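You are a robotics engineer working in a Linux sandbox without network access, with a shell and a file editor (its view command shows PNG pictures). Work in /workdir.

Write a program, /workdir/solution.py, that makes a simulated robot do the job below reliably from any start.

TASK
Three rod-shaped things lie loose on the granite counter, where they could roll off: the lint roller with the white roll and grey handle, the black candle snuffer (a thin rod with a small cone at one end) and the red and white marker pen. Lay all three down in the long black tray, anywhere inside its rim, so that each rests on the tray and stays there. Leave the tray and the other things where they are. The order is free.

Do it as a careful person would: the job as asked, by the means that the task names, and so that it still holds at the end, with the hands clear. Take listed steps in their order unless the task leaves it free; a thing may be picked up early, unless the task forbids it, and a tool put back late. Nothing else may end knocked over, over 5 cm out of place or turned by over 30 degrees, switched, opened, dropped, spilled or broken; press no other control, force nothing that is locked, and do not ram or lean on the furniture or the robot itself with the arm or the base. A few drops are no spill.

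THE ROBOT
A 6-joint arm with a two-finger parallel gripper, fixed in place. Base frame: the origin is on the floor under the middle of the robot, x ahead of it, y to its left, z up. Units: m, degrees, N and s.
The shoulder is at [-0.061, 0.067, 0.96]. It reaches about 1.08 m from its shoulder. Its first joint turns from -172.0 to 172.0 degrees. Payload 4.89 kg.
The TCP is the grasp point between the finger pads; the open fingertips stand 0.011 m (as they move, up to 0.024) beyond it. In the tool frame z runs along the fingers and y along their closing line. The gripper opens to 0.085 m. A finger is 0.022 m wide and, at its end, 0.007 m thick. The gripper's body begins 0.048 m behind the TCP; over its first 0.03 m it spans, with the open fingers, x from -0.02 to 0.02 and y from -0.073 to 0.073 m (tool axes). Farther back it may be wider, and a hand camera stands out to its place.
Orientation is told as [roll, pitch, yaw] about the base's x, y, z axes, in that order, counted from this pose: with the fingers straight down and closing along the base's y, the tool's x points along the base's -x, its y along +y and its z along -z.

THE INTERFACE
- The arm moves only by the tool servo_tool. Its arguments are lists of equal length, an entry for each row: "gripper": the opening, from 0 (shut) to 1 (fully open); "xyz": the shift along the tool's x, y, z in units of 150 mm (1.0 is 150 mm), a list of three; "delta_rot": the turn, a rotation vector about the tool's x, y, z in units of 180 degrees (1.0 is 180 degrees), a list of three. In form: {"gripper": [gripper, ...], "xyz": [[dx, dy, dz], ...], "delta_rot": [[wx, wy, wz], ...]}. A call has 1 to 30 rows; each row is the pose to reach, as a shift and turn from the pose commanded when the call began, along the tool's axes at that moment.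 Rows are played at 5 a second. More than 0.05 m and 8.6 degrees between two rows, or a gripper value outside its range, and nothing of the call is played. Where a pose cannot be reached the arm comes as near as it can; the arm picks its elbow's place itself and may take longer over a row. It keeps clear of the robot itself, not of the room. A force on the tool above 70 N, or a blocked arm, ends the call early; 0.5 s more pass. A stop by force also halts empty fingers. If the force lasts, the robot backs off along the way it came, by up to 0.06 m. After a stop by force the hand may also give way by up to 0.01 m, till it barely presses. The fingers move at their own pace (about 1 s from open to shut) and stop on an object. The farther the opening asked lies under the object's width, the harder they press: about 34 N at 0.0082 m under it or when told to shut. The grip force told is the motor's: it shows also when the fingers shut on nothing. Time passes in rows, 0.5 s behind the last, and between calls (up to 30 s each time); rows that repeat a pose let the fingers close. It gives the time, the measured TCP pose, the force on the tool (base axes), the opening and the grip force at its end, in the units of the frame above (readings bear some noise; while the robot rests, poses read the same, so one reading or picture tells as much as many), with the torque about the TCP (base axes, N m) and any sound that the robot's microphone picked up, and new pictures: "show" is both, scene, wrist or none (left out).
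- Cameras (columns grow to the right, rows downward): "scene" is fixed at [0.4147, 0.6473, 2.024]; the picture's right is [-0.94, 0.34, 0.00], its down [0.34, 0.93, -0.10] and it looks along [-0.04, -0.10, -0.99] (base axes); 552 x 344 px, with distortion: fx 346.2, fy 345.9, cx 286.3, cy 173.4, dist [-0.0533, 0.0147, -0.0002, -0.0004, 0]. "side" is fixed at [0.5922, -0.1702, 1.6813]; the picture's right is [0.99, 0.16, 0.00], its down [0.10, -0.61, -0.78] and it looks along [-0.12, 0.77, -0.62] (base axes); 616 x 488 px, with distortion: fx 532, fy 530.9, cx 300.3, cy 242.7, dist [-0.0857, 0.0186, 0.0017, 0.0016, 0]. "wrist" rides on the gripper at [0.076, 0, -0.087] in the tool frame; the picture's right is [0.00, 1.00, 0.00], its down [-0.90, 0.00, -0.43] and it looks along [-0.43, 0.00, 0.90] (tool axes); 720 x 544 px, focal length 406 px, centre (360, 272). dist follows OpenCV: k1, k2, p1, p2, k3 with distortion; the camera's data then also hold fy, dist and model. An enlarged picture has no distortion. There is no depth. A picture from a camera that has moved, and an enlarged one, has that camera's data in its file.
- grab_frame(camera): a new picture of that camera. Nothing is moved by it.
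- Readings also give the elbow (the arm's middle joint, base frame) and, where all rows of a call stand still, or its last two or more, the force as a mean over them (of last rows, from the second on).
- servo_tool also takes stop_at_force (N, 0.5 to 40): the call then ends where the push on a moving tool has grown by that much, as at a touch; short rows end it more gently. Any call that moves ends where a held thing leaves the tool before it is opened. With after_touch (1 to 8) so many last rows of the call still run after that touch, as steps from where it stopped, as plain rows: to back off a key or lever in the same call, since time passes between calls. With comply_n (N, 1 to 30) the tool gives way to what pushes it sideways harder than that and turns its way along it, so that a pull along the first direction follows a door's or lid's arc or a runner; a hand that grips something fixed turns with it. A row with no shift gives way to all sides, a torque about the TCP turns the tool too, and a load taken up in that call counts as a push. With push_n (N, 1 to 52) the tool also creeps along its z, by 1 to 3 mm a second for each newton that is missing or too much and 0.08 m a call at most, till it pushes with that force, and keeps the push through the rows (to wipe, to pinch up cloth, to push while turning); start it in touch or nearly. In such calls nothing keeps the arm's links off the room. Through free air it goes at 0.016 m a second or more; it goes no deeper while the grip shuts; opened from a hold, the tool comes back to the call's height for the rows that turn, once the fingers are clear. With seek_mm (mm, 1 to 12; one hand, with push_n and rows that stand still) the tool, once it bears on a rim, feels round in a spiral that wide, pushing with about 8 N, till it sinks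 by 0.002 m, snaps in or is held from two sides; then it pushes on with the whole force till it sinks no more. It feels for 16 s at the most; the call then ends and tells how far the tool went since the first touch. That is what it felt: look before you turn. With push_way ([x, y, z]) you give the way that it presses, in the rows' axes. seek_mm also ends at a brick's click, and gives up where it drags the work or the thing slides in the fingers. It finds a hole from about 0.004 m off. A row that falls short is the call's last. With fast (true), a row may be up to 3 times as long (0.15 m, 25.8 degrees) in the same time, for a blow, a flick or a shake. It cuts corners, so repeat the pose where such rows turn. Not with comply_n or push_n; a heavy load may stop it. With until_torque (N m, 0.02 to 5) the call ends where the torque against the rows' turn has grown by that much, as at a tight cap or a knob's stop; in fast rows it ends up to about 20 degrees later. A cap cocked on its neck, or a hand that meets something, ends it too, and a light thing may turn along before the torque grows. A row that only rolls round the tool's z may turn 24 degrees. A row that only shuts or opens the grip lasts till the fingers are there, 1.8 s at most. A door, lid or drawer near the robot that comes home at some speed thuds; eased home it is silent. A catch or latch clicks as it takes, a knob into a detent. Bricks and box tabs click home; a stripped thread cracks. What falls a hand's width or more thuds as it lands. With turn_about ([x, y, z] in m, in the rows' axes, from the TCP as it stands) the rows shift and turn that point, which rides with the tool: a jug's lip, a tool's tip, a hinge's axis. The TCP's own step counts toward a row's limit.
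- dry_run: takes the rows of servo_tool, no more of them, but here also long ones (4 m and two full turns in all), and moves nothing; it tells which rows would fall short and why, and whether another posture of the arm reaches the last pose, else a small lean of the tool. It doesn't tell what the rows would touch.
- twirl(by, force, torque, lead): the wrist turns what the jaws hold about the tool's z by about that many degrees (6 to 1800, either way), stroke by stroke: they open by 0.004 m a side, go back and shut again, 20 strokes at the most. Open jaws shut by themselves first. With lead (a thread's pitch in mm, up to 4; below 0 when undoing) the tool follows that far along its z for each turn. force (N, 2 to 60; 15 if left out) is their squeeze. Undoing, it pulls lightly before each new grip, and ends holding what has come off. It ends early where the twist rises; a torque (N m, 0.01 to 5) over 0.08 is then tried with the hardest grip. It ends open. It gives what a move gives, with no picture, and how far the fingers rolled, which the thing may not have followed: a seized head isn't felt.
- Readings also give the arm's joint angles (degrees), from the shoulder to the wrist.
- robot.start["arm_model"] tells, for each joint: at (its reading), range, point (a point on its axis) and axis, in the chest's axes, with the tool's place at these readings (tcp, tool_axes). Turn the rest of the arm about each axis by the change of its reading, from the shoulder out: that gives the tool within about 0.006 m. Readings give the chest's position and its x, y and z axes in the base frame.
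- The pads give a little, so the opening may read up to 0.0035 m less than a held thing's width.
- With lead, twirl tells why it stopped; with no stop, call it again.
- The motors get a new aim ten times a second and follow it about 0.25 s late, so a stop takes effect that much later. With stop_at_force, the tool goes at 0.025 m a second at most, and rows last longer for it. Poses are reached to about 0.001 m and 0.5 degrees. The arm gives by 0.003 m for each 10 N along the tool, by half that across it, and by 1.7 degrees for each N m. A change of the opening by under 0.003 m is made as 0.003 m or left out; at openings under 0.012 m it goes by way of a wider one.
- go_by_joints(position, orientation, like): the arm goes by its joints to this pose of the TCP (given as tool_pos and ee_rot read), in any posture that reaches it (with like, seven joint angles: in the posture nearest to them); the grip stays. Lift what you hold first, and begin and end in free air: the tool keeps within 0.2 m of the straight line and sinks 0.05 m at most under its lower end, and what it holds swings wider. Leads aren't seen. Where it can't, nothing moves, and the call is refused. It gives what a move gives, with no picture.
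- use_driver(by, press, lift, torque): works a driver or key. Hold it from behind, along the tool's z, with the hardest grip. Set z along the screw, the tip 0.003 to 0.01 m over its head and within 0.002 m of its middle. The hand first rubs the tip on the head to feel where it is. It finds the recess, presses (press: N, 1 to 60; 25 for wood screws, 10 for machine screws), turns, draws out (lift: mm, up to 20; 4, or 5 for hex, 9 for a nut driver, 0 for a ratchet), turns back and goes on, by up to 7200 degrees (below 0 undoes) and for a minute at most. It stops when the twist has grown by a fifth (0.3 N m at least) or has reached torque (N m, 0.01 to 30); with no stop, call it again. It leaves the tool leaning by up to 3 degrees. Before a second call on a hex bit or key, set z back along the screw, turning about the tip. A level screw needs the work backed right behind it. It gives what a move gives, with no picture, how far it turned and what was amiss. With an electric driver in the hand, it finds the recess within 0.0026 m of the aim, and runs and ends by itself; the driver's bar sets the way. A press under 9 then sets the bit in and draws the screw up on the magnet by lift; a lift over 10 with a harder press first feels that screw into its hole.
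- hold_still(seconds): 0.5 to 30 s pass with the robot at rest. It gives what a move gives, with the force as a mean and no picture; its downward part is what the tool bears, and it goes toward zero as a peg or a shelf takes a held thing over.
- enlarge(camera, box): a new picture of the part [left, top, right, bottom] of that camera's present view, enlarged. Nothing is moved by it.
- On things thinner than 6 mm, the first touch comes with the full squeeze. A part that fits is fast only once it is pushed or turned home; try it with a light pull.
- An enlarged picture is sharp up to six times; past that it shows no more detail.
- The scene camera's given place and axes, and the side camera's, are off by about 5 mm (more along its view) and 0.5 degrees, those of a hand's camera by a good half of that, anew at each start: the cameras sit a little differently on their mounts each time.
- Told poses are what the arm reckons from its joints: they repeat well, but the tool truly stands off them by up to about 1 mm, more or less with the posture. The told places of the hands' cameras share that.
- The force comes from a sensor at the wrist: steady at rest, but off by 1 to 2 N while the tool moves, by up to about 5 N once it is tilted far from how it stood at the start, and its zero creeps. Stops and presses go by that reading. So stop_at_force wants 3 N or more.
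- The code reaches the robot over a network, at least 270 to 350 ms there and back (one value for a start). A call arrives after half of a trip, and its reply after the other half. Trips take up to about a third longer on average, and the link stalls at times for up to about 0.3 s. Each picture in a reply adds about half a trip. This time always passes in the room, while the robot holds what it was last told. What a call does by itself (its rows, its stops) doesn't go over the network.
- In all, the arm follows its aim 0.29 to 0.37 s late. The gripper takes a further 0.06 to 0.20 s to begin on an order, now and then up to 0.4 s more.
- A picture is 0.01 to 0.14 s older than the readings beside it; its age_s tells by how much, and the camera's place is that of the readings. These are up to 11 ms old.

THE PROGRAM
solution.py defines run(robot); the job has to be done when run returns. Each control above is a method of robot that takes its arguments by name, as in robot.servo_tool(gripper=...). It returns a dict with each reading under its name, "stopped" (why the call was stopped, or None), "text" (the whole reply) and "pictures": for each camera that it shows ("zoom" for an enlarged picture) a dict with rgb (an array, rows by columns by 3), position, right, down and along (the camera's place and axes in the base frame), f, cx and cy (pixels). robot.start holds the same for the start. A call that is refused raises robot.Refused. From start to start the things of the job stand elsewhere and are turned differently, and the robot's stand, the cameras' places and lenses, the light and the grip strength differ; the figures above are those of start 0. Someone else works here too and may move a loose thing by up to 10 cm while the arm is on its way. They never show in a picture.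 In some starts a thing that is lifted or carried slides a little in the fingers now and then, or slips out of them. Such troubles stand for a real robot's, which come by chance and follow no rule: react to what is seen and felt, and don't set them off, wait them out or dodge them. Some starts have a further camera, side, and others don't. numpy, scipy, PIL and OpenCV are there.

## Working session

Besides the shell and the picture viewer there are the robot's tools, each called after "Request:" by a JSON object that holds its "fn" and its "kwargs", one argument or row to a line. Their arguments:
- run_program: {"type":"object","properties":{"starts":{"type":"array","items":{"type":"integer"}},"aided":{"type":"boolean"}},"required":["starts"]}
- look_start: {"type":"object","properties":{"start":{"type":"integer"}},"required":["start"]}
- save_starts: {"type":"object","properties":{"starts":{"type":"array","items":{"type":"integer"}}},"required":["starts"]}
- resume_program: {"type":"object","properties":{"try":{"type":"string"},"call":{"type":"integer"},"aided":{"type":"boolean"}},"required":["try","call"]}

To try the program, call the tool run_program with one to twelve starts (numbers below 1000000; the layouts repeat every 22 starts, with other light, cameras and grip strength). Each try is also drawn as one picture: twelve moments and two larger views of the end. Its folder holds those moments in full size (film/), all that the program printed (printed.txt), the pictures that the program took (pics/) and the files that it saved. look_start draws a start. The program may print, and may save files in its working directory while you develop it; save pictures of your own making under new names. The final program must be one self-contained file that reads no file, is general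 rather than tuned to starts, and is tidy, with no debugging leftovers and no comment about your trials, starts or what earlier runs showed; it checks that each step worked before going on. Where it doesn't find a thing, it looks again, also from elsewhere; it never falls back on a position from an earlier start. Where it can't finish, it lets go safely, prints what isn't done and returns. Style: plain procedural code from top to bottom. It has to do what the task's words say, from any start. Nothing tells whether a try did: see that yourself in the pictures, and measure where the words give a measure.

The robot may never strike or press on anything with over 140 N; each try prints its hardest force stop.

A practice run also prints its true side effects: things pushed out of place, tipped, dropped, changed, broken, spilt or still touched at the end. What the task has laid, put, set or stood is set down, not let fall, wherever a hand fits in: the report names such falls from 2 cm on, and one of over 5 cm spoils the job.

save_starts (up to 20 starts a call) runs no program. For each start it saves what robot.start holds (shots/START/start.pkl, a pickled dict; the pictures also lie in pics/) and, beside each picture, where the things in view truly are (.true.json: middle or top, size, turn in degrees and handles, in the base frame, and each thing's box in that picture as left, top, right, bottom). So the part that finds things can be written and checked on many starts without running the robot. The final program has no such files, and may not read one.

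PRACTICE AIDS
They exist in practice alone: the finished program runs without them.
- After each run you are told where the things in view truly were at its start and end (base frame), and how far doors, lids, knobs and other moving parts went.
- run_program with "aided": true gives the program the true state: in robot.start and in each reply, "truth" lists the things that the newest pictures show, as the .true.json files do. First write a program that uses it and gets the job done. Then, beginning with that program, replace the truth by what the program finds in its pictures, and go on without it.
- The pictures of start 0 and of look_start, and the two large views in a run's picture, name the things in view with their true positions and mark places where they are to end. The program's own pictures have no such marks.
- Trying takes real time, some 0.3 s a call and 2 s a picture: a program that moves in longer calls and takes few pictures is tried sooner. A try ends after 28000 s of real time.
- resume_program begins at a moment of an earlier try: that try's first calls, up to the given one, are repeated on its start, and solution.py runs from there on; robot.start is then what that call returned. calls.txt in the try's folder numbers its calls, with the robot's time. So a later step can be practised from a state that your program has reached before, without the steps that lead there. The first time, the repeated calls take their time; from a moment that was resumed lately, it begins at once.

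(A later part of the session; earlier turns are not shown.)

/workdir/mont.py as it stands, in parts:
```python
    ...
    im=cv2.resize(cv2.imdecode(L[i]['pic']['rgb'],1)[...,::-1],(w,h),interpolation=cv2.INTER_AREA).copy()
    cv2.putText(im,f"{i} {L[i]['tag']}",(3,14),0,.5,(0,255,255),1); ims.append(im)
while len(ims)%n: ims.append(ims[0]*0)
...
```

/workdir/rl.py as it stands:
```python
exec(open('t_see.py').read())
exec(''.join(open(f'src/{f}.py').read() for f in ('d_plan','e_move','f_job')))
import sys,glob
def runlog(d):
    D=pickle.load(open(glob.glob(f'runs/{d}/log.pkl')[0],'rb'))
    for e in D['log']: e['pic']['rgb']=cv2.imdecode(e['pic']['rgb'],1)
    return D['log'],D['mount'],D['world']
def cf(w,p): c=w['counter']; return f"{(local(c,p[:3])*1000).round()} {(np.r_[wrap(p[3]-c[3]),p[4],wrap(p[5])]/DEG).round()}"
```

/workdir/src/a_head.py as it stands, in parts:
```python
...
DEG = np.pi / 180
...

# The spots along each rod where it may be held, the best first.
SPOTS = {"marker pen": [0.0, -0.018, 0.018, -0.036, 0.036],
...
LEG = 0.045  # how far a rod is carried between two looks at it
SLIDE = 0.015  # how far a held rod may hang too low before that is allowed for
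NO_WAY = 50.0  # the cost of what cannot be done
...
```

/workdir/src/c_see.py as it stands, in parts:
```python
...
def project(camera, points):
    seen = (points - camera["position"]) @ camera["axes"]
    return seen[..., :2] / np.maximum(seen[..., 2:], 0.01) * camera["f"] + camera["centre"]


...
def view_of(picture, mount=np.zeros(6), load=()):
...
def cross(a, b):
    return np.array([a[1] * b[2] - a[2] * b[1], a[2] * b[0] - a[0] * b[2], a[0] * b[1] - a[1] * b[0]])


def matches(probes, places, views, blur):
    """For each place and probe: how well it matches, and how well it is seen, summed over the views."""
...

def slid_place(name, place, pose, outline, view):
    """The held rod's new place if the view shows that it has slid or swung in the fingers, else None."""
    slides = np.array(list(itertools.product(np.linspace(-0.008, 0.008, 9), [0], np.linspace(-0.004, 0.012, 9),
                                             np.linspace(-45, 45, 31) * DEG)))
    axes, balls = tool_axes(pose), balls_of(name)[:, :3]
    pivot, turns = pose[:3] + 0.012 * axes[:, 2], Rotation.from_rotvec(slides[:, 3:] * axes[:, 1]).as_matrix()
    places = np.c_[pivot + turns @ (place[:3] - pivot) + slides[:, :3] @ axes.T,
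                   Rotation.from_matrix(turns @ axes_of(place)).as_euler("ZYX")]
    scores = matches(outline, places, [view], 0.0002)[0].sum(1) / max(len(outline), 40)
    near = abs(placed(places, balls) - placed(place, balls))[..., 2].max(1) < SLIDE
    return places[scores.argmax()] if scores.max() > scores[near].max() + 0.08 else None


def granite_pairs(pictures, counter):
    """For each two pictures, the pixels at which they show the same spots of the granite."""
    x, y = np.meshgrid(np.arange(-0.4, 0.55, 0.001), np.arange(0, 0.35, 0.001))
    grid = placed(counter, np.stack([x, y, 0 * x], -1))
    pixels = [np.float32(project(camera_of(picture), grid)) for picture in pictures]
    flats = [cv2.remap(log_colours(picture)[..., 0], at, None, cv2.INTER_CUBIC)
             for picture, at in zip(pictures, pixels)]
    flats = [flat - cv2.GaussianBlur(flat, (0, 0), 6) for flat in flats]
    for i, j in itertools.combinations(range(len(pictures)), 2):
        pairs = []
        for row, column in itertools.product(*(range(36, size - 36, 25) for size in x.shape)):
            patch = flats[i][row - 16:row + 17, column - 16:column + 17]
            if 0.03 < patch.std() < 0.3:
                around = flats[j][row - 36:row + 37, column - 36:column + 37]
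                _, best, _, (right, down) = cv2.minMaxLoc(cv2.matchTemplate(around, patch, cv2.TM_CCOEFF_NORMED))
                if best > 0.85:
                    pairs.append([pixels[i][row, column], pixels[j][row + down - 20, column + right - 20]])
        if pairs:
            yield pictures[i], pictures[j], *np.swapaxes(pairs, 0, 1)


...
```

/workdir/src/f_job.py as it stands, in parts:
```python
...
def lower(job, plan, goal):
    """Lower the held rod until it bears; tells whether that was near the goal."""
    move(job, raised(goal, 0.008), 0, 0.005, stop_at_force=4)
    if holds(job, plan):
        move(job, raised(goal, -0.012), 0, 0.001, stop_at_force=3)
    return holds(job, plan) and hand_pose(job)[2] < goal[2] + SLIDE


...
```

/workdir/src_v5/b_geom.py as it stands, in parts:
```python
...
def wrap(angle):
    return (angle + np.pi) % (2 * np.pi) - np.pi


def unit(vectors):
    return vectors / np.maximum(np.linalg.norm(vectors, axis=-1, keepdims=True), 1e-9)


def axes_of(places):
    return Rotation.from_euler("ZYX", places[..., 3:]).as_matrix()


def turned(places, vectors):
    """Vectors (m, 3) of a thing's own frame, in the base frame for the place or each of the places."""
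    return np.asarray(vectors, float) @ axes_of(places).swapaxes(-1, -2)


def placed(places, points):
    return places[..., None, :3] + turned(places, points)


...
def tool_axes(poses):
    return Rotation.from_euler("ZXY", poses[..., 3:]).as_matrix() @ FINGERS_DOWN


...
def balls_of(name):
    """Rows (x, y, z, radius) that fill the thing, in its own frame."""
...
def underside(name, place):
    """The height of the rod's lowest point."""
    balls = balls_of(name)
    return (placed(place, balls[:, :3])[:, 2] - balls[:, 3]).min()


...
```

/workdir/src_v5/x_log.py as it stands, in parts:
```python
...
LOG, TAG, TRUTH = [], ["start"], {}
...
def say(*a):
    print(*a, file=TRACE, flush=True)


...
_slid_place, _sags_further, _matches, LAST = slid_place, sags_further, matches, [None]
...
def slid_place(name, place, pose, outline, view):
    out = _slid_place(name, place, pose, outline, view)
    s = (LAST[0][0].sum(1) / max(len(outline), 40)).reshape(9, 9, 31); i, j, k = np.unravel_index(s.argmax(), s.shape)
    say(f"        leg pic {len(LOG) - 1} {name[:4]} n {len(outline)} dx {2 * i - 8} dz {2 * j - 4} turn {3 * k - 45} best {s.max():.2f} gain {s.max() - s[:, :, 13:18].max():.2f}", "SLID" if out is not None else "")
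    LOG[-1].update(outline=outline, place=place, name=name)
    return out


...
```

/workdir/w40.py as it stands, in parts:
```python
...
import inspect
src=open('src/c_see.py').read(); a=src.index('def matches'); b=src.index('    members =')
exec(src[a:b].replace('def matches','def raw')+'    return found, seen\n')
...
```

```bash
cd /workdir && for d in runs/0{09,10,11,12,13,14}_start*; do n=$(grep -c "held thing left" $d/trace.txt); [ $n -gt 0 ] && { echo -n "$d: "; grep "next_plan\|held thing left" $d/trace.txt | awk '/next_plan/{n=$4; t=$1} /held thing/{printf "%s ", n}'; echo; }; done; ls runs | wc -l; head -c 1500 runs/014_start31/calls.txt
```

```text
runs/009_start3: lint 
runs/011_start14: candle 
runs/011_start19: marker marker 
runs/011_start31: candle 
runs/011_start33: candle 
runs/012_start21: lint 
runs/012_start4: lint lint 
runs/013_start18: candle 
runs/014_start19: lint lint 
runs/014_start25: marker 
runs/014_start3: candle lint 
runs/014_start31: lint lint lint lint 
82
1 0.2 s grab_frame
2 4.2 s servo_tool
3 4.5 s grab_frame
4 7.7 s servo_tool
5 8.1 s grab_frame
6 11.6 s servo_tool
7 12.0 s grab_frame
8 16.7 s servo_tool
9 17.0 s grab_frame
10 20.4 s servo_tool
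11 20.8 s grab_frame
12 34.1 s servo_tool
13 34.5 s grab_frame
14 37.0 s servo_tool
15 42.1 s servo_tool
16 42.5 s grab_frame
17 44.7 s servo_tool
18 45.1 s grab_frame
19 45.9 s grab_frame
20 48.2 s servo_tool
21 48.5 s grab_frame
22 50.8 s servo_tool
23 51.1 s grab_frame
24 53.4 s servo_tool
25 53.8 s grab_frame
26 56.2 s servo_tool
27 56.6 s grab_frame
28 58.9 s servo_tool
29 59.2 s grab_frame
30 61.5 s servo_tool
31 61.9 s grab_frame
32 64.0 s servo_tool
33 64.3 s grab_frame
34 66.7 s servo_tool
35 67.1 s grab_frame
36 69.4 s servo_tool
37 69.7 s grab_frame
38 72.1 s servo_tool
39 72.6 s grab_frame
40 74.8 s servo_tool
41 75.2 s grab_frame
42 77.5 s servo_tool
43 77.9 s grab_frame
44 80.2 s servo_tool
45 80.5 s grab_frame
46 82.8 s servo_tool
47 83.2 s grab_frame
48 83.9 s grab_frame
49 87.1 s servo_tool
50 90.5 s servo_tool
51 92.3 s servo_tool
52 94.8 s servo_tool
53 96.8 s servo_tool
54 97.2 s grab_frame
55 105.5 s servo_tool
56 107.3 s servo_tool
57 111.1 s servo_tool
58 111.4 s grab_frame
59 113.9 s servo_tool
60 118.8 s servo_tool
61 120.2 s servo_tool
62 123.2 s servo_tool
63 125.4 s servo_tool
64 130.1 s servo_tool
65 130.5 s grab_frame
66 133.6 s servo_tool
67 134.0 s grab_frame
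68 137.6 s servo_tool
69 137.9 s grab_frame
70 142.7 s servo_tool
71 143.1 s grab_frame
72 146
```

```bash
cd /workdir && cat > w45.py <<'E'
exec(open('rl.py').read())
d=sys.argv[1]; L,m,w=runlog(d); ims=[]
for i in map(int,sys.argv[2:]):
    im=cv2.resize(L[i]['pic']['rgb'][...,::-1],(426,322)); cv2.putText(im,f"{i} {L[i]['tag']}",(5,20),0,.6,(0,255,0),2); ims.append(im)
while len(ims)%3: ims.append(ims[0]*0)
cv2.imwrite('v/w45.png',np.vstack([np.hstack(ims[i:i+3]) for i in range(0,len(ims),3)]))
E
python w45.py 014_start31 57 58 59 77 78 79 91 92 93 94 96 99
```

```text
(no output)
```

View /workdir/v/w45.png

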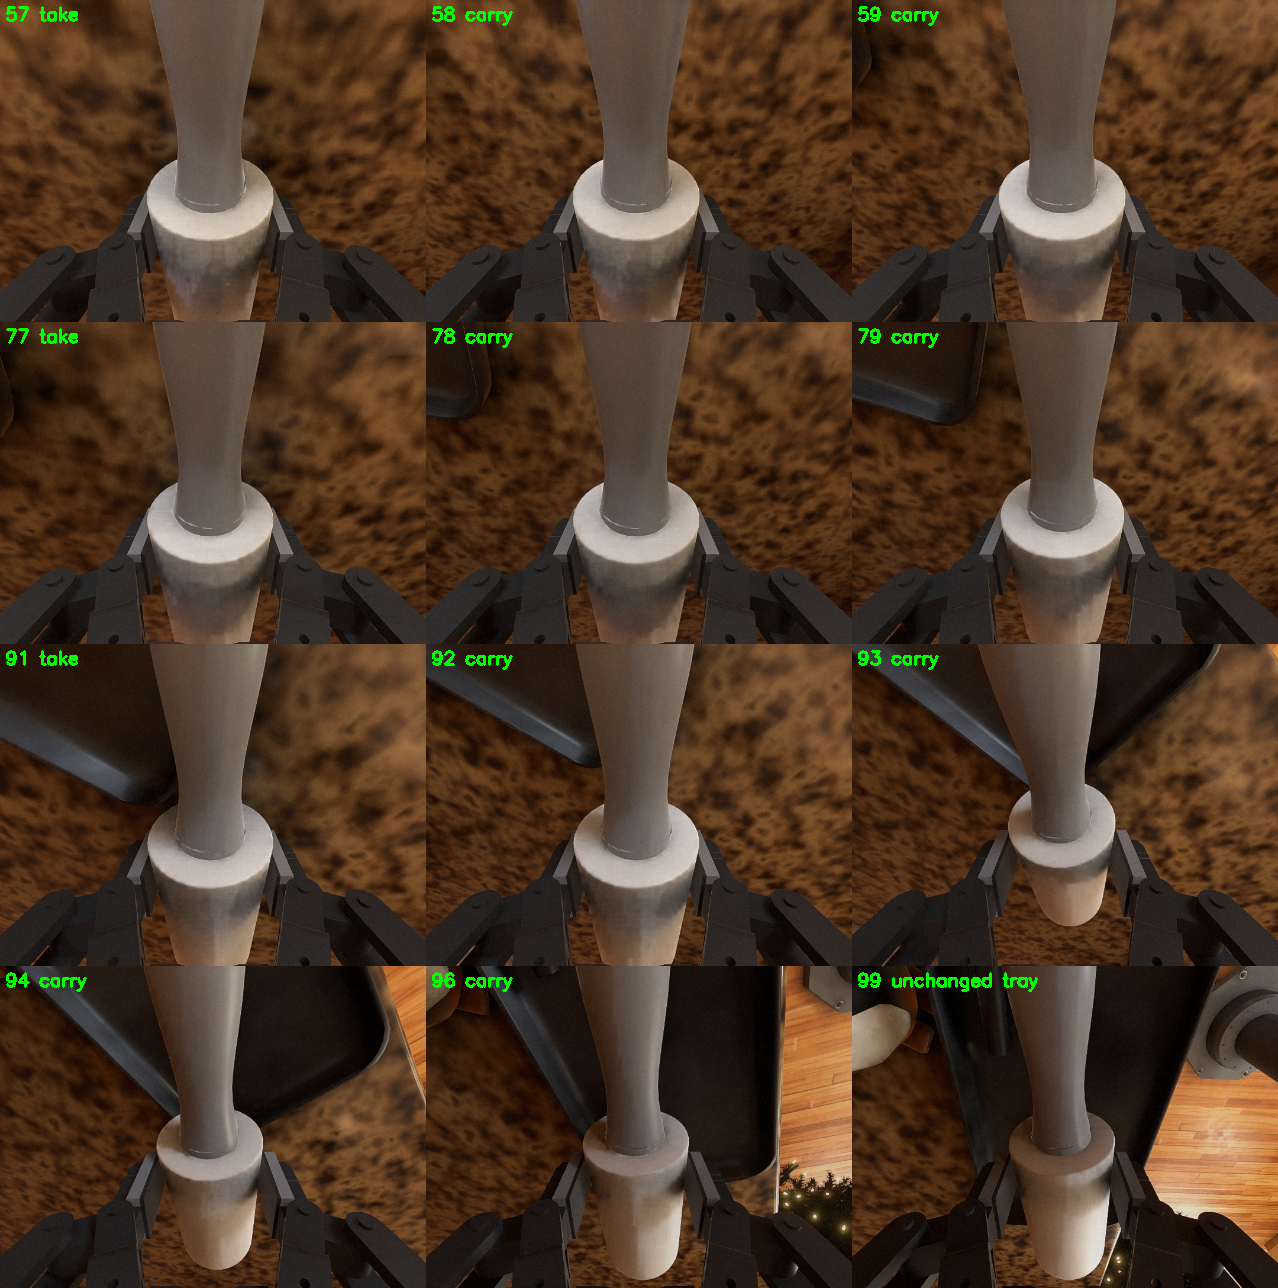

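```bash
cd /workdir && export OMP_NUM_THREADS=1 OPENBLAS_NUM_THREADS=1 && cat > w46.py <<'E'
exec(open('rl.py').read())
def scores(name, place, pose, outline, view, dzs, dxs=np.linspace(-0.008, 0.008, 9)):
    slides = np.array(list(itertools.product(dxs, [0], dzs, np.linspace(-45, 45, 31) * DEG)))
    axes, balls = tool_axes(pose), balls_of(name)[:, :3]
    pivot, turns = pose[:3] + 0.012 * axes[:, 2], Rotation.from_rotvec(slides[:, 3:] * axes[:, 1]).as_matrix()
    places = np.c_[pivot + turns @ (place[:3] - pivot) + slides[:, :3] @ axes.T, Rotation.from_matrix(turns @ axes_of(place)).as_euler("ZYX")]
    s = matches(outline, places, [view], 0.0002)[0].sum(1) / max(len(outline), 40)
    near = abs(placed(places, balls) - placed(place, balls))[..., 2].max(1) < SLIDE
    i=s.argmax()
    return s.max(), s.max()-s[near].max(), slides[i]*[1000,0,1000,1/DEG], underside(name,place)-underside(name,places[i])
for d in sys.argv[1:]:
    L,m,w=runlog(d); print(d); prev=None
    for i,e in enumerate(L):
        if 'outline' in e:
            v=view_of(e['pic'],m); n=e['name']
            b,g,sl,sag=scores(n,e['place'],e['pose'],e['outline'],v,np.arange(-.004,.0125 if n=='marker pen' else .0245,.002))
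            if g>0.02 or b<.35: print('  ',i,n[:4],f'best {b:.2f} gain {g:.2f} sag {sag*1000:.0f}',sl.round())
E
(python w46.py 014_start31 014_start3 014_start9 > v/a.txt & python w46.py 014_start19 014_start25 014_start33 > v/b.txt; wait); cat v/a.txt v/b.txt
```

```text
014_start31
   93 lint best 0.20 gain 0.06 sag 22 [ 0.  0. 16.  6.]
   94 lint best 0.22 gain 0.00 sag 12 [ 2.  0. 12.  0.]
   95 lint best 0.19 gain 0.01 sag 14 [-4.  0. 16. -6.]
   96 lint best 0.17 gain 0.03 sag 50 [ 6.  0. 18. 30.]
   97 lint best 0.21 gain 0.08 sag 26 [ 2.  0. 16.  9.]
   98 lint best 0.21 gain 0.07 sag 24 [ 8.  0. 16.  6.]
014_start3
   39 cand best 0.49 gain 0.05 sag 39 [ 8.  0. 18. 15.]
   40 cand best 0.41 gain 0.03 sag 18 [ 2.  0. 10.  6.]
   41 cand best 0.47 gain 0.07 sag 24 [ 4.  0. 12.  9.]
   44 cand best 0.43 gain 0.05 sag 30 [ 4.  0. 18.  9.]
   45 cand best 0.38 gain 0.03 sag 20 [ 4.  0. 12.  6.]
   52 lint best 0.35 gain 0.00 sag 0 [0. 0. 0. 0.]
   62 lint best 0.24 gain 0.00 sag 0 [0. 0. 0. 0.]
   63 lint best 0.19 gain 0.01 sag 50 [ -2.   0.  14. -36.]
   64 lint best 0.25 gain 0.00 sag -1 [ 4.  0. -2.  0.]
   65 lint best 0.26 gain 0.00 sag -1 [ 4.  0. -2.  0.]
   66 lint best 0.26 gain 0.00 sag 0 [0. 0. 0. 0.]
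   67 lint best 0.22 gain 0.00 sag 1 [2. 0. 0. 0.]
   69 lint best 0.29 gain 0.00 sag -0 [ 4.  0. -2.  0.]
   70 lint best 0.23 gain 0.00 sag 1 [-4.  0.  2.  0.]
014_start9
014_start19
   60 lint best 0.33 gain 0.00 sag 1 [2. 0. 0. 0.]
   62 lint best 0.22 gain 0.00 sag 2 [-6.  0.  6.  0.]
   63 lint best 0.23 gain 0.00 sag 2 [0. 0. 2. 0.]
   64 lint best 0.29 gain 0.00 sag 1 [2. 0. 0. 0.]
   89 lint best 0.32 gain 0.00 sag 0 [0. 0. 0. 0.]
014_start25
   30 cand best 0.38 gain 0.06 sag 72 [ 0.  0. 24. 45.]
   36 cand best 0.26 gain 0.06 sag 62 [ 6.  0. 20. 36.]
   38 cand best 0.44 gain 0.03 sag 49 [ 8.  0. 22. 21.]
   48 lint best 0.22 gain 0.00 sag 1 [-2.  0.  2.  0.]
   49 lint best 0.35 gain 0.00 sag 0 [0. 0. 0. 0.]
014_start33
   42 cand best 0.45 gain 0.02 sag 38 [-4.  0. 14. 12.]
   43 cand best 0.38 gain 0.02 sag 35 [-4.  0. 10. 12.]
   45 cand best 0.28 gain 0.00 sag -1 [ 2.  0. -4. -3.]
   46 cand best 0.29 gain 0.00 sag 16 [-2.  0.  6.  6.]
   47 cand best 0.32 gain 0.00 sag 3 [ 2.  0.  0. -3.]
   48 cand best 0.31 gain 0.01 sag 36 [-4.  0. 12. 12.]
   49 cand best 0.29 gain 0.03 sag 49 [-4.  0. 16. 15.]
   50 cand best 0.26 gain 0.05 sag 66 [-6.  0. 22. 21.]
   51 cand best 0.31 gain 0.00 sag 0 [2. 0. 0. 0.]
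   52 cand best 0.33 gain 0.00 sag 1 [ 0.  0. -2.  3.]
   59 lint best 0.26 gain 0.00 sag 0 [0. 0. 0. 0.]
   69 lint best 0.34 gain 0.00 sag 0 [0. 0. 0. 0.]
   70 lint best 0.30 gain 0.00 sag 3 [ 6.  0. -2. -3.]
   71 lint best 0.28 gain 0.00 sag 3 [ 6.  0. -2. -3.]
```

```bash
cd /workdir && export OMP_NUM_THREADS=1 OPENBLAS_NUM_THREADS=1 && cat > w47.py <<'E'
exec(open('rl.py').read())
def cand(place,pose,slides):
    axes = tool_axes(pose)
    pivot, turns = pose[:3] + 0.012 * axes[:, 2], Rotation.from_rotvec(slides[:, 3:] * axes[:, 1]).as_matrix()
    return np.c_[pivot + turns @ (place[:3] - pivot) + slides[:, :3] @ axes.T, Rotation.from_matrix(turns @ axes_of(place)).as_euler("ZYX")]
def draw(e,v,pr,place):
    im=np.ascontiguousarray((255*(e['pic']['rgb'][...,::-1]/255)**.7).astype(np.uint8))
    P=placed(place,pr[:,:3]); D=turned(place,pr[:,3:6]); sd=unit(np.cross(D,P-v['position'])); P=P+pr[:,6:7]*(np.sin(pr[:,7:8])*sd+np.cos(pr[:,7:8])*np.cross(D,sd))
    f,s=matches(pr,place[None],[v],0.0002)
    for q,a,b in zip(project(v,P),f[0],s[0]): cv2.circle(im,tuple(np.round(q).astype(int).tolist()),2,(0,255,0) if a>.3 else (255,0,0) if b<.5 else (0,0,255),-1)
    return im[:,180:540]
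if __name__=='__main__':
  L,m,w=runlog(sys.argv[1]); ims=[]
  for i in map(int,sys.argv[2:]):
    e=L[i]; v=view_of(e['pic'],m)
    slides=np.array(list(itertools.product(np.arange(-.012,.0121,.002),[0],np.arange(-.004,.0261,.001),np.arange(-15,15.1,1)*DEG)))
    pl=cand(e['place'],e['pose'],slides)
    for blur in (0.0002,0.0006,0.0012):
        s=matches(e['outline'],pl,[v],blur)[0].sum(1)/len(e['outline']); k=s.argmax(); print(i,blur,f'{s.max():.2f} zero {matches(e["outline"],e["place"][None],[v],blur)[0].mean():.2f}',(slides[k]*[1000,0,1000,1/DEG]).round())
        if blur==0.0002: ims.append(draw(e,v,e['outline'],pl[k]))
  cv2.imwrite('v/w47.png',np.hstack(ims))
E
python w47.py 014_start31 92 93 96 98
```

```text
92 0.0002 0.43 zero 0.42 [-2.  0.  1. -1.]
92 0.0006 0.50 zero 0.50 [0. 0. 0. 0.]
92 0.0012 0.45 zero 0.44 [0. 0. 1. 1.]
93 0.0002 0.21 zero -0.04 [ 4.  0. 14.  8.]
93 0.0006 0.25 zero -0.06 [ 4.  0. 21. 15.]
93 0.0012 0.32 zero -0.10 [ 4.  0. 21. 15.]
96 0.0002 0.17 zero -0.01 [ 6.  0. 13. 10.]
96 0.0006 0.20 zero -0.00 [ 0.  0. 14. -3.]
96 0.0012 0.24 zero 0.01 [ 6.  0. 25. 15.]
98 0.0002 0.21 zero 0.04 [ -8.   0.  17. -11.]
98 0.0006 0.23 zero 0.04 [10.  0. 12. 10.]
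98 0.0012 0.27 zero 0.09 [ 8.  0. 25. 15.]
```

View /workdir/v/w47.png

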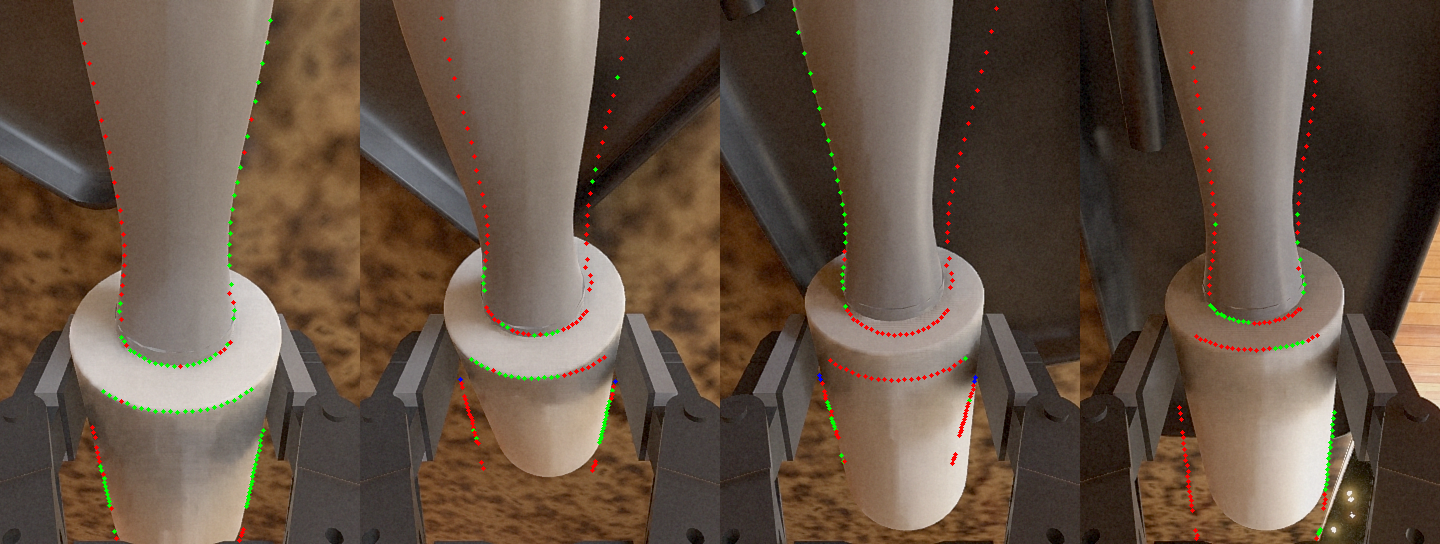

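```bash
cd /workdir && export OMP_NUM_THREADS=1 OPENBLAS_NUM_THREADS=1 && cat > w48.py <<'E'
exec(open('w47.py').read().split("if __name__")[0])
def cand(place,pose,slides):
    axes = tool_axes(pose)
    pivot, turns = pose[:3] + 0.012 * axes[:, 2], Rotation.from_rotvec(slides[:, 3:] @ axes.T).as_matrix()
    return np.c_[pivot + turns @ (place[:3] - pivot) + slides[:, :3] @ axes.T, Rotation.from_matrix(turns @ axes_of(place)).as_euler("ZYX")]
def fit(e,v,blur):
    n=e['name']; pr=e['outline']; rnd=np.random.default_rng(0)
    lo=np.array([-.012,-.001,-.004,0,-45*DEG,-6*DEG]); hi=np.array([.012,.001,.012 if n=='marker pen' else .024,0,45*DEG,6*DEG])
    balls=balls_of(n)[:,:3]
    def sc(sl,b): 
        pl=cand(e['place'],e['pose'],sl); return matches(pr,pl,[v],b)[0].sum(1)/max(len(pr),40),abs(placed(pl, balls) - placed(e['place'], balls))[..., 2].max(1) < SLIDE
    sl=np.vstack([np.zeros(6),rnd.uniform(lo,hi,(3000,6))]); bn=-1
    for b,size in ((0.0024,.1),(0.0012,.05),(0.0012,.03),(blur,.02),(blur,.01)):
        s,near=sc(sl,b); keep=np.vstack([np.zeros(6),sl[np.argsort(-s)[:30]],sl[near][np.argsort(-s[near])[:10]]])
        sl=np.vstack([keep,np.clip((keep[:,None]+size*(hi-lo)*rnd.normal(size=(25,6))).reshape(-1,6),lo,hi)])
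    s,near=sc(sl,blur); k=s.argmax(); pl=cand(e['place'],e['pose'],sl[k:k+1])[0]
    return s.max(),s[near].max(),sl[k]*[1000,1000,1000,1/DEG,1/DEG,1/DEG],underside(n,e['place'])-underside(n,pl),pl
if __name__=='__main__':
  L,m,w=runlog(sys.argv[1]); ims=[]
  for i in map(int,sys.argv[2:]):
    e=L[i]; v=view_of(e['pic'],m)
    for blur in (0.0006,0.0002):
        t=time.time(); b,nb,sl,sag,pl=fit(e,v,blur); print(i,blur,f'{b:.2f} near {nb:.2f} sag {sag*1000:.0f}',sl.round(),f'{time.time()-t:.2f}')
    ims.append(draw(e,v,e['outline'],pl))
  cv2.imwrite('v/w47.png',np.hstack(ims))
E
python w48.py 014_start31 93 94 95 96 97 98
```

```text
93 0.0006 0.56 near 0.24 sag 34 [ 2.  0. 20.  0. 12. -3.] 0.06
93 0.0002 0.59 near 0.22 sag 34 [ 2.  0. 21.  0. 12. -4.] 0.06
94 0.0006 0.57 near 0.38 sag 23 [-1.  0. 20.  0.  3. -3.] 0.06
94 0.0002 0.64 near 0.34 sag 23 [-1.  0. 20.  0.  3. -3.] 0.07
95 0.0006 0.52 near 0.33 sag 19 [-1. -0. 19.  0.  0. -3.] 0.07
95 0.0002 0.51 near 0.29 sag 22 [-1.  1. 21.  0.  1. -3.] 0.06
96 0.0006 0.48 near 0.27 sag 19 [-3. -0. 20.  0. -1. -3.] 0.06
96 0.0002 0.55 near 0.26 sag 17 [-2. -0. 19.  0. -1. -3.] 0.06
97 0.0006 0.50 near 0.29 sag 19 [-2.  0. 20.  0. -1. -3.] 0.06
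97 0.0002 0.55 near 0.28 sag 19 [-1. -0. 20.  0. -0. -3.] 0.06
98 0.0006 0.52 near 0.33 sag 18 [-1.  1. 19.  0. -1. -3.] 0.06
98 0.0002 0.49 near 0.32 sag 19 [-1.  1. 20.  0.  1. -3.] 0.06
```

View /workdir/v/w47.png

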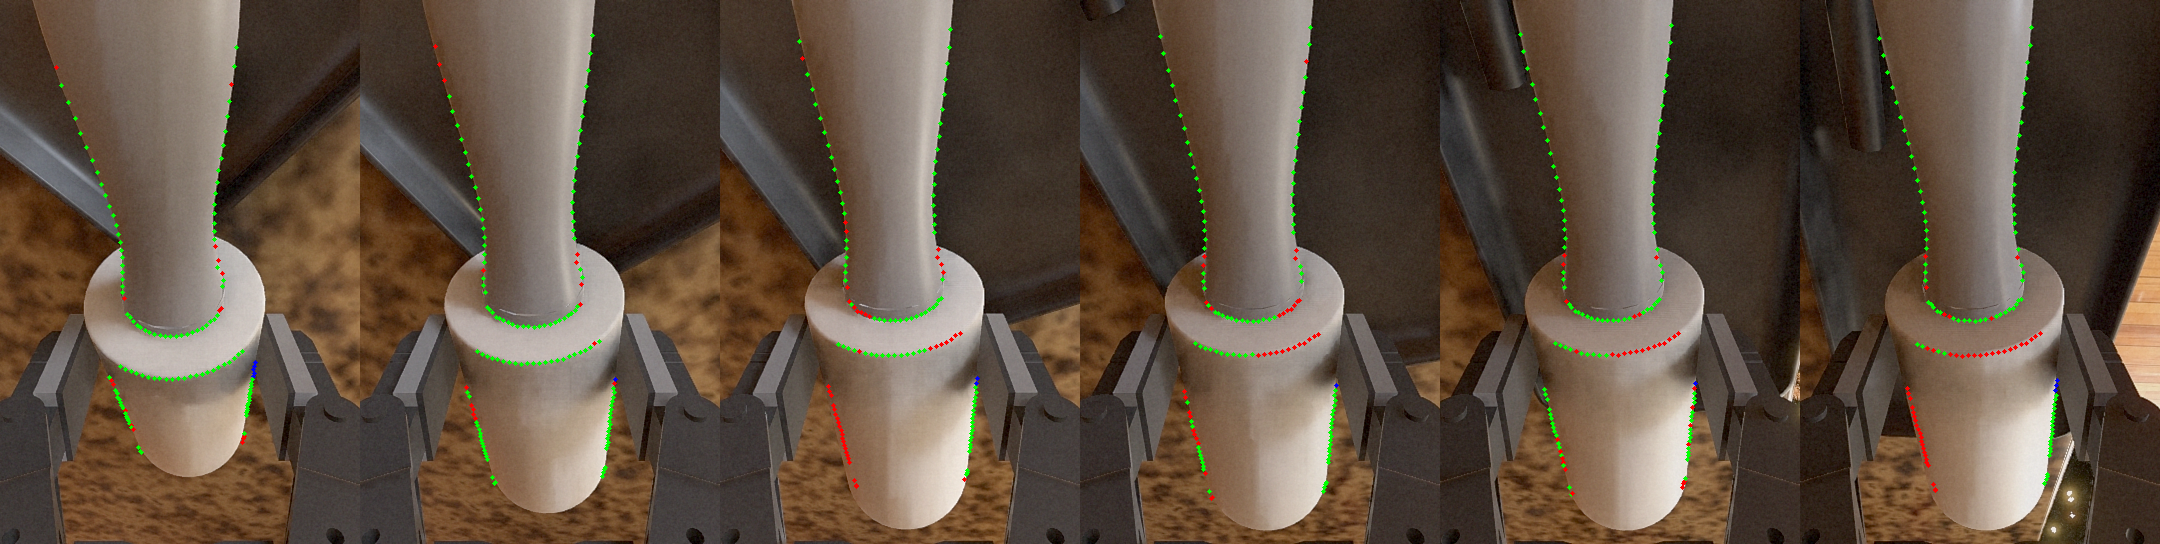

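```bash
cd /workdir && export OMP_NUM_THREADS=1 OPENBLAS_NUM_THREADS=1 && cat > w49.py <<'E'
exec(open('w48.py').read().split("\nif __name__")[0])
for d in sys.argv[1:]:
    L,m,w=runlog(d); print(d); cnt=0; lows={}
    for i,e in enumerate(L):
        if 'outline' in e:
            v=view_of(e['pic'],m); n=e['name']; cnt+=1
            b,nb,sl,sag,pl=fit(e,v,0.0002); lows[n[:4]]=round(float(min(lows.get(n[:4],1),b)),2)
            if b-nb>0.03: print('  ',i,n[:4],f'best {b:.2f} gain {b-nb:.2f} sag {sag*1000:.0f}',sl.round())
    print('   of',cnt,lows)
E
(python w49.py 014_start31 014_start3 014_start9 013_start1 013_start16 > v/a.txt & python w49.py 014_start19 014_start25 014_start33 013_start18 > v/b.txt; wait); cat v/a.txt v/b.txt; cat src/z_swing.py
```

```text
014_start31
   93 lint best 0.59 gain 0.37 sag 34 [ 2.  0. 21.  0. 12. -4.]
   94 lint best 0.64 gain 0.30 sag 23 [-1.  0. 20.  0.  3. -3.]
   95 lint best 0.51 gain 0.23 sag 22 [-1.  1. 21.  0.  1. -3.]
   96 lint best 0.55 gain 0.29 sag 17 [-2. -0. 19.  0. -1. -3.]
   97 lint best 0.55 gain 0.27 sag 19 [-1. -0. 20.  0. -0. -3.]
   98 lint best 0.49 gain 0.16 sag 19 [-1.  1. 20.  0.  1. -3.]
   of 44 {'mark': 0.71, 'cand': 0.68, 'lint': 0.49}
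014_start3
   44 cand best 0.52 gain 0.08 sag 27 [ 4. -0. 16.  0.  8.  0.]
   of 33 {'mark': 0.52, 'cand': 0.4, 'lint': 0.31}
014_start9
   32 cand best 0.59 gain 0.04 sag 12 [-2. -0.  8.  0.  4.  0.]
   of 41 {'mark': 0.74, 'cand': 0.52, 'lint': 0.57}
013_start1
   9 mark best 0.80 gain 0.51 sag 10 [  3.  -0.   2.   0. -19.  -0.]
   10 mark best 0.81 gain 0.53 sag 11 [  2.  -0.   3.   0. -20.   0.]
   11 mark best 0.82 gain 0.52 sag 11 [  2.  -0.   3.   0. -19.  -0.]
   12 mark best 0.80 gain 0.49 sag 9 [  3.   0.   1.   0. -18.   0.]
   13 mark best 0.82 gain 0.51 sag 9 [  3.   0.   1.   0. -18.   0.]
   14 mark best 0.76 gain 0.45 sag 13 [  1.   0.   4.   0. -21.  -0.]
   15 mark best 0.74 gain 0.44 sag 13 [  1.   0.   5.   0. -22.  -0.]
   16 mark best 0.73 gain 0.42 sag 11 [  2.   0.   3.   0. -20.  -0.]
   17 mark best 0.69 gain 0.41 sag 12 [  2.   0.   4.   0. -20.  -0.]
   18 mark best 0.69 gain 0.41 sag 13 [  1.   0.   4.   0. -21.  -0.]
   19 mark best 0.65 gain 0.39 sag 14 [  0.   0.   5.   0. -22.  -0.]
   20 mark best 0.71 gain 0.46 sag 12 [  2.   1.   3.   0. -20.  -0.]
   21 mark best 0.75 gain 0.49 sag 12 [  1.   0.   4.   0. -21.  -0.]
   22 mark best 0.77 gain 0.49 sag 9 [  2.   1.   2.   0. -18.  -0.]
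   23 mark best 0.68 gain 0.44 sag 10 [  2.   1.   2.   0. -19.   0.]
   24 mark best 0.75 gain 0.47 sag 14 [  1.   0.   5.   0. -21.  -0.]
   25 mark best 0.79 gain 0.50 sag 10 [  2.   1.   3.   0. -19.  -0.]
   26 mark best 0.66 gain 0.41 sag 15 [  0.   1.   6.   0. -22.  -0.]
   27 mark best 0.72 gain 0.45 sag 10 [  2.   1.   2.   0. -19.   0.]
   28 mark best 0.77 gain 0.50 sag 9 [  2.   1.   2.   0. -19.  -0.]
   of 44 {'mark': 0.65, 'cand': 0.53, 'lint': 0.53}
013_start16
   29 cand best 0.69 gain 0.32 sag 31 [ 2.  0.  4.  0. 21.  0.]
   30 cand best 0.69 gain 0.26 sag 40 [ 3.  0. 10.  0. 24.  0.]
   31 cand best 0.69 gain 0.30 sag 34 [ 2.  0.  6.  0. 22.  0.]
   32 cand best 0.70 gain 0.24 sag 35 [ 3.  0.  7.  0. 22.  0.]
   33 cand best 0.72 gain 0.23 sag 31 [ 2.  0.  5.  0. 20.  0.]
   34 cand best 0.70 gain 0.26 sag 31 [ 2.  0.  4.  0. 21.  0.]
   35 cand best 0.58 gain 0.11 sag 37 [ 2. -0. 10.  0. 21.  0.]
   36 cand best 0.65 gain 0.23 sag 33 [ 3.  0.  4.  0. 23.  0.]
   37 cand best 0.62 gain 0.18 sag 32 [ 3.  0.  4.  0. 22. -0.]
   38 cand best 0.63 gain 0.20 sag 33 [ 3.  0.  4.  0. 23. -0.]
   39 cand best 0.69 gain 0.26 sag 31 [ 3.  0.  5.  0. 21.  0.]
   40 cand best 0.77 gain 0.40 sag 29 [ 2.  0.  2.  0. 21.  0.]
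   41 cand best 0.71 gain 0.29 sag 31 [ 3.  0.  3.  0. 22.  0.]
   42 cand best 0.74 gain 0.32 sag 34 [ 3.  0.  5.  0. 23.  0.]
   60 lint best 0.38 gain 0.05 sag 37 [ -8.  -1.  21.   0. -32.  -2.]
   61 lint best 0.39 gain 0.04 sag 40 [ -9.   0.  24.   0. -31.  -1.]
   62 lint best 0.39 gain 0.04 sag 38 [ -8.  -0.  22.   0. -32.  -3.]
   of 44 {'mark': 0.61, 'cand': 0.58, 'lint': 0.38}
014_start19
   of 48 {'mark': 0.61, 'cand': 0.46, 'lint': 0.27}
014_start25
   41 cand best 0.54 gain 0.05 sag 19 [ 4.  0.  9.  0.  7. -0.]
   of 28 {'mark': 0.63, 'cand': 0.45, 'lint': 0.31}
014_start33
   43 cand best 0.47 gain 0.04 sag 41 [-3. -0. 21.  0. 10. -0.]
   46 cand best 0.48 gain 0.05 sag 21 [-2. -1.  9.  0.  7.  1.]
   48 cand best 0.46 gain 0.09 sag 14 [-1. -1.  8.  0.  4.  1.]
   50 cand best 0.42 gain 0.06 sag 24 [-3. -1.  8.  0.  8.  1.]
   of 45 {'mark': 0.65, 'cand': 0.41, 'lint': 0.35}
013_start18
   68 lint best 0.54 gain 0.38 sag 14 [ 2.  0.  3.  0. 20. -1.]
   69 lint best 0.57 gain 0.36 sag 13 [ 2.  0.  2.  0. 20. -0.]
   70 lint best 0.48 gain 0.29 sag 13 [ 3.  0.  2.  0. 20. -0.]
   71 lint best 0.51 gain 0.31 sag 14 [ 2.  0.  2.  0. 20.  0.]
   72 lint best 0.59 gain 0.39 sag 14 [ 2. -0.  3.  0. 20. -0.]
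   73 lint best 0.48 gain 0.29 sag 14 [ 3.  1.  2.  0. 20. -1.]
   74 lint best 0.46 gain 0.28 sag 15 [ 0.  0.  4.  0. 20. -1.]
   75 lint best 0.54 gain 0.36 sag 14 [ 1. -0.  3.  0. 20. -0.]
   76 lint best 0.47 gain 0.32 sag 15 [ 0.  0.  4.  0. 20. -1.]
   77 lint best 0.50 gain 0.32 sag 14 [ 1. -0.  3.  0. 20. -0.]
   78 lint best 0.50 gain 0.33 sag 13 [ 1.  0.  3.  0. 18. -0.]
   of 42 {'mark': 0.58, 'cand': 0.38, 'lint': 0.46}


_take = take
SPOTS = {"marker pen": [-0.036, 0.036], "lint roller": [0.06, -0.02], "candle snuffer": [0.015, 0.035]}


def take(job, world, plan):
    """Grip with the hand pitched against the plan, as if the rod had swung in the fingers right after the grip."""
    name = plan["name"]
    turn = -0.35 * np.sign(plan["grip"][0] - {"marker pen": 0, "lint roller": 0.03, "candle snuffer": 0.0}[name]) * np.cos(plan["grip"][1])
    grip = plan["grip"] + [0, 0, 0, turn, 0.003]
    pose = grip_poses(name, plan["place"], grip[None])[0]
    free = min(robot_room(backed_off(pose, b)[None], g, obstacles(world, [name]))[0] for b, g in ((0, plan["gap"]), (HOVER, FULL_GAP)))
    if free < 0.002 or name in SWUNG:
        return _take(job, world, plan)
    SWUNG.add(name)
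    fake = dict(plan, pose=pose)
    if not _take(job, world, fake):
        return False
    plan.update(outline=fake["outline"], sag=0.0)
    plan["route"] = [raised(pose, 0.042)] + plan["route"]
    say("      SWUNG by", turn)
    move(job, plan["route"].pop(0), 0, 0.02)
    return True


SWUNG = set()
```

```bash
cd /workdir && export OMP_NUM_THREADS=1 OPENBLAS_NUM_THREADS=1 && python - <<'E'
def sub(f,a,b):
    s=open('src/'+f).read(); assert s.count(a)==1,(f,a,s.count(a)); open('src/'+f,'w').write(s.replace(a,b))
s=open('src/c_see.py').read()
a=s[s.index('def slid_place'):s.index('def granite_pairs')]
sub('c_see.py',a,'''def slid_place(name, place, pose, outline, view):
    """The held rod's new place if the view shows that it has slid or swung in the fingers, else None."""
    random, axes, balls = np.random.default_rng(0), tool_axes(pose), balls_of(name)[:, :3]
    pivot, slides = pose[:3] + 0.012 * axes[:, 2], random.uniform(*SLIDES, (3000, 6))
    for blur, size in ((0.0024, 0.1), (0.0012, 0.05), (0.0012, 0.03), (0.0002, 0.02), (0.0002, 0.01), (0.0002, 0)):
        slides[0] = 0
        turns = Rotation.from_rotvec(slides[:, 3:] @ axes.T).as_matrix()
        places = np.c_[pivot + turns @ (place[:3] - pivot) + slides[:, :3] @ axes.T,
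                       Rotation.from_matrix(turns @ axes_of(place)).as_euler("ZYX")]
        scores = matches(outline, places, [view], blur)[0].sum(1) / max(len(outline), 40)
        near = abs(placed(places, balls) - placed(place, balls))[..., 2].max(1) < SAG
        kept = slides[np.r_[0, np.argsort(-scores)[:30], np.argsort(-scores * near)[:10]]]
        steps = size * (SLIDES[1] - SLIDES[0]) * random.normal(size=(25, 6))
        steps[0] = 0
        slides = np.clip((kept[:, None] + steps).reshape(-1, 6), *SLIDES)
    return places[scores.argmax()] if scores.max() > scores[near].max() + 0.11 else None


''')
sub('a_head.py','''SLIDE = 0.015  # how far''','''SAG = 0.015  # how far''')
sub('f_job.py','goal[2] + SLIDE','goal[2] + SAG')
sub('a_head.py','''# The spots along each rod''','''# The least and the most that a held rod may slide and turn in the fingers, along and about the tool's axes.
SLIDES = np.array([(-0.012, -0.001, -0.004, 0, -45 * DEG, -6 * DEG), (0.012, 0.001, 0.024, 0, 45 * DEG, 6 * DEG)])

# The spots along each rod''')
s=open('src/x_log.py').read()
a=s[s.index('    s = (LAST[0][0]'):s.index('    LOG[-1].update(outline')]
sub('x_log.py',a,'''    s = LAST[0][0].sum(1) / max(len(outline), 40)
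    say(f"        leg pic {len(LOG) - 1} {name[:4]} n {len(outline)} dx . dz . turn {s.max():.2f}/{s[0]:.2f}", f"SLID {(out - place)[:3] * 1000} {wrap(out - place)[3:] / DEG}" if out is not None else "")
''')
E
grep -n "SLIDE\b" src/*.py; cat > w50.py <<'E'
exec(open('rl.py').read())
for d in sys.argv[1:]:
    L,m,w=runlog(d); out=[]; cnt=0
    for i,e in enumerate(L):
        if 'outline' in e:
            cnt+=1; p=slid_place(e['name'],e['place'],e['pose'],e['outline'],view_of(e['pic'],m))
            if p is not None: out.append(f"{i}{e['name'][0]}:{(underside(e['name'],e['place'])-underside(e['name'],p))*1000:.0f}")
    print(d,cnt,*out)
E
(python w50.py 014_start31 014_start3 014_start9 013_start1 013_start16 > v/a.txt & python w50.py 014_start19 014_start25 014_start33 013_start18 > v/b.txt; wait); cat v/a.txt v/b.txt; ./tr.sh 013_start16 | tail -12;  python w45.py 013_start16 56 57 59 60 61 63
```

```text
014_start31 44 93l:34 94l:23 95l:22 96l:17 97l:19 98l:19
014_start3 33
014_start9 41
013_start1 44 9m:11 10m:10 11m:9 12m:14 13m:10 14m:14 15m:10 16m:12 17m:13 18m:11 19m:9 20m:6 21m:9 22m:9 23m:9 24m:11 25m:11 26m:12 27m:12 28m:12
013_start16 44 29c:31 30c:40 31c:34 32c:35 33c:31 34c:31 35c:37 36c:33 37c:32 38c:33 39c:31 40c:30 41c:31 42c:34
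014_start19 48
014_start25 28
014_start33 45
013_start18 42 68l:14 69l:13 70l:13 71l:14 72l:14 73l:13 74l:15 75l:14 76l:15 77l:14 78l:13
         42 cand n 89 dx 4 dz 0 turn 24 best 0.56 gain 0.28 SLID
       in row 13: force  [0.5, -0.3, 1.3] short by [-0.     -0.0003 -0.0127]
  [172.2] set_down  -> True 
 [178.8] next_plan  -> lint roller c=4.4 grip [0.06   0.     0.3665 0.     0.0068] gap 0.071 pose [ 0.5833  0.7567  0.9658 -0.7826
  [187.9] unchanged lint roller -> False pic 45 cook 0.20/0.20 peng 0.36/0.38 tray 0.45/0.45 mark 0.42/0.42 cand 0.51/0.43 lint 0.
 [187.9] take  -> False 
 [209.8] next_plan  -> lint roller c=4.3 grip [ 0.06    3.1416 -0.3665  0.      0.0068] gap 0.071 pose [ 0.6327  0.7422  0.9658  2
0 0 0 -6 0 0 -33 0 0 3 -33 3 3 3 3 3 
       in row 10: force  [-0.8, 0.2, 0.7] short by [ 0.0002 -0.0004 -0.0148]
  [286.0] set_down  -> True 
 [292.2] next_plan  -> None 
 [313.8] next_plan  -> None 
```

View /workdir/v/w45.png

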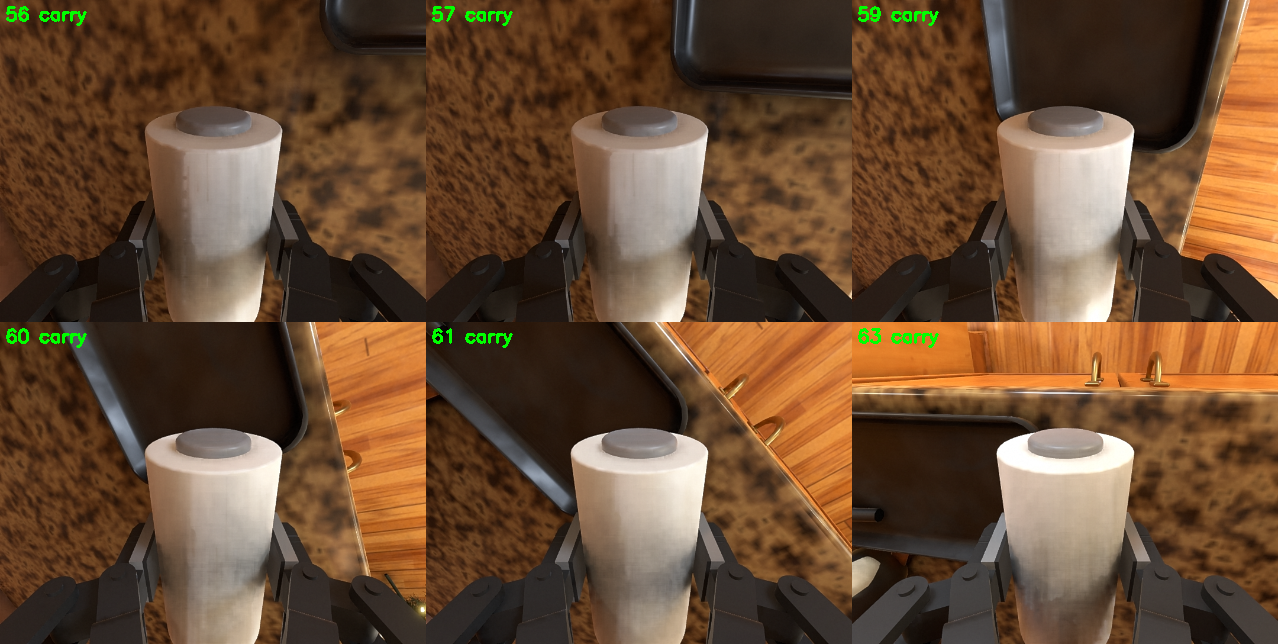

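```bash
cd /workdir && sed -n 28,38p runs/014_start31/trace.txt | cut -c1-330; python w45.py 014_start31 24 25 26 31 32 33
```

```text
 [96.8] next_plan  -> candle snuffer c=5.0 grip [ 0.015   3.1416 -0.1222  0.      0.0059] gap 0.022 pose [ 0.3693  0.6755  0.9712  2.3836 -0.1222  0.    ] slot [0.0638 0.03  ] h 0.054 | gap 0.085 F [0.2, 0.1, -0.2] z 1.0253 cpu 1.1
  [111.1] unchanged candle snuffer -> True pic 25 cook 0.38/0.35 peng 0.20/0.20 tray 0.20/0.20 mark 0.20/0.20 cand 0.51/0.51 lint 0.20/0.20 | gap 0.085 F [0.5, 0.0, 0.0] z 1.0598 cpu 0.4
      stopped: stopped in row 20: the force on the tool changed by as much  [-0.1, 0.0, -0.2] short by [-0.0001  0.0004 -0.0072]
 [125.4] take  -> False | gap 0.085 F [-0.1, -0.1, -0.9] z 1.0685 cpu 0.5
 [146.6] survey  -> pics 26-31 cook [-280.  122.    0.] [0. 0. 0.]; peng [261. 173.   0.] [0. 0. 0.]; tray [279.  75.   0.] [1. 0. 0.]; mark [384.  57.  13.] [6. 0. 0.]; cand [-265.   66.   28.] [ -1. -13.   0.]; lint [-51. 133.  25.] [91.  0.  0.] scores cook 0.45 peng 0.41 tray 0.64 mark 0.79 cand 0.64 lint 0.71 | gap 0.085 F 
 [146.6] next_plan  -> candle snuffer c=7.3 grip [0.035  0.     0.2443 0.3491 0.0059] gap 0.022 pose [ 0.3449  0.7034  0.9751 -0.7385  0.2443  0.3491] slot [0.0638 0.03  ] h 0.074 | gap 0.085 F [0.0, 0.1, -0.2] z 1.1942 cpu 0.7
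  [160.0] unchanged candle snuffer -> True pic 31 cook 0.39/0.40 peng 0.20/0.20 tray 0.20/0.20 mark 0.20/0.20 cand 0.55/0.55 lint 0.40/0.41 | gap 0.085 F [0.5, 1.0, -0.1] z 1.0568 cpu 0.4
  [168.4] unchanged candle snuffer -> True pic 32 cook 0.33/0.35 peng 0.20/0.20 tray 0.20/0.20 mark 0.20/0.20 cand 0.53/0.52 lint 0.20/0.22 | gap 0.0215 F [0.6, 1.8, 0.1] z 0.9747 cpu 0.4
  [171.1] unchanged candle snuffer -> True pic 33 cook 0.33/0.34 peng 0.20/0.20 tray 0.20/0.20 mark 0.20/0.20 cand 0.43/0.39 lint 0.20/0.23 | gap 0.0047 F [0.1, 1.0, -0.6] z 0.9748 cpu 0.4
 [171.1] take  -> True | gap 0.0047 F [0.1, 1.0, -0.6] z 0.9748 cpu 1.5
        leg pic 35 cand n 96 dx -2 dz 8 turn 3 best 0.65 gain 0.00 
```

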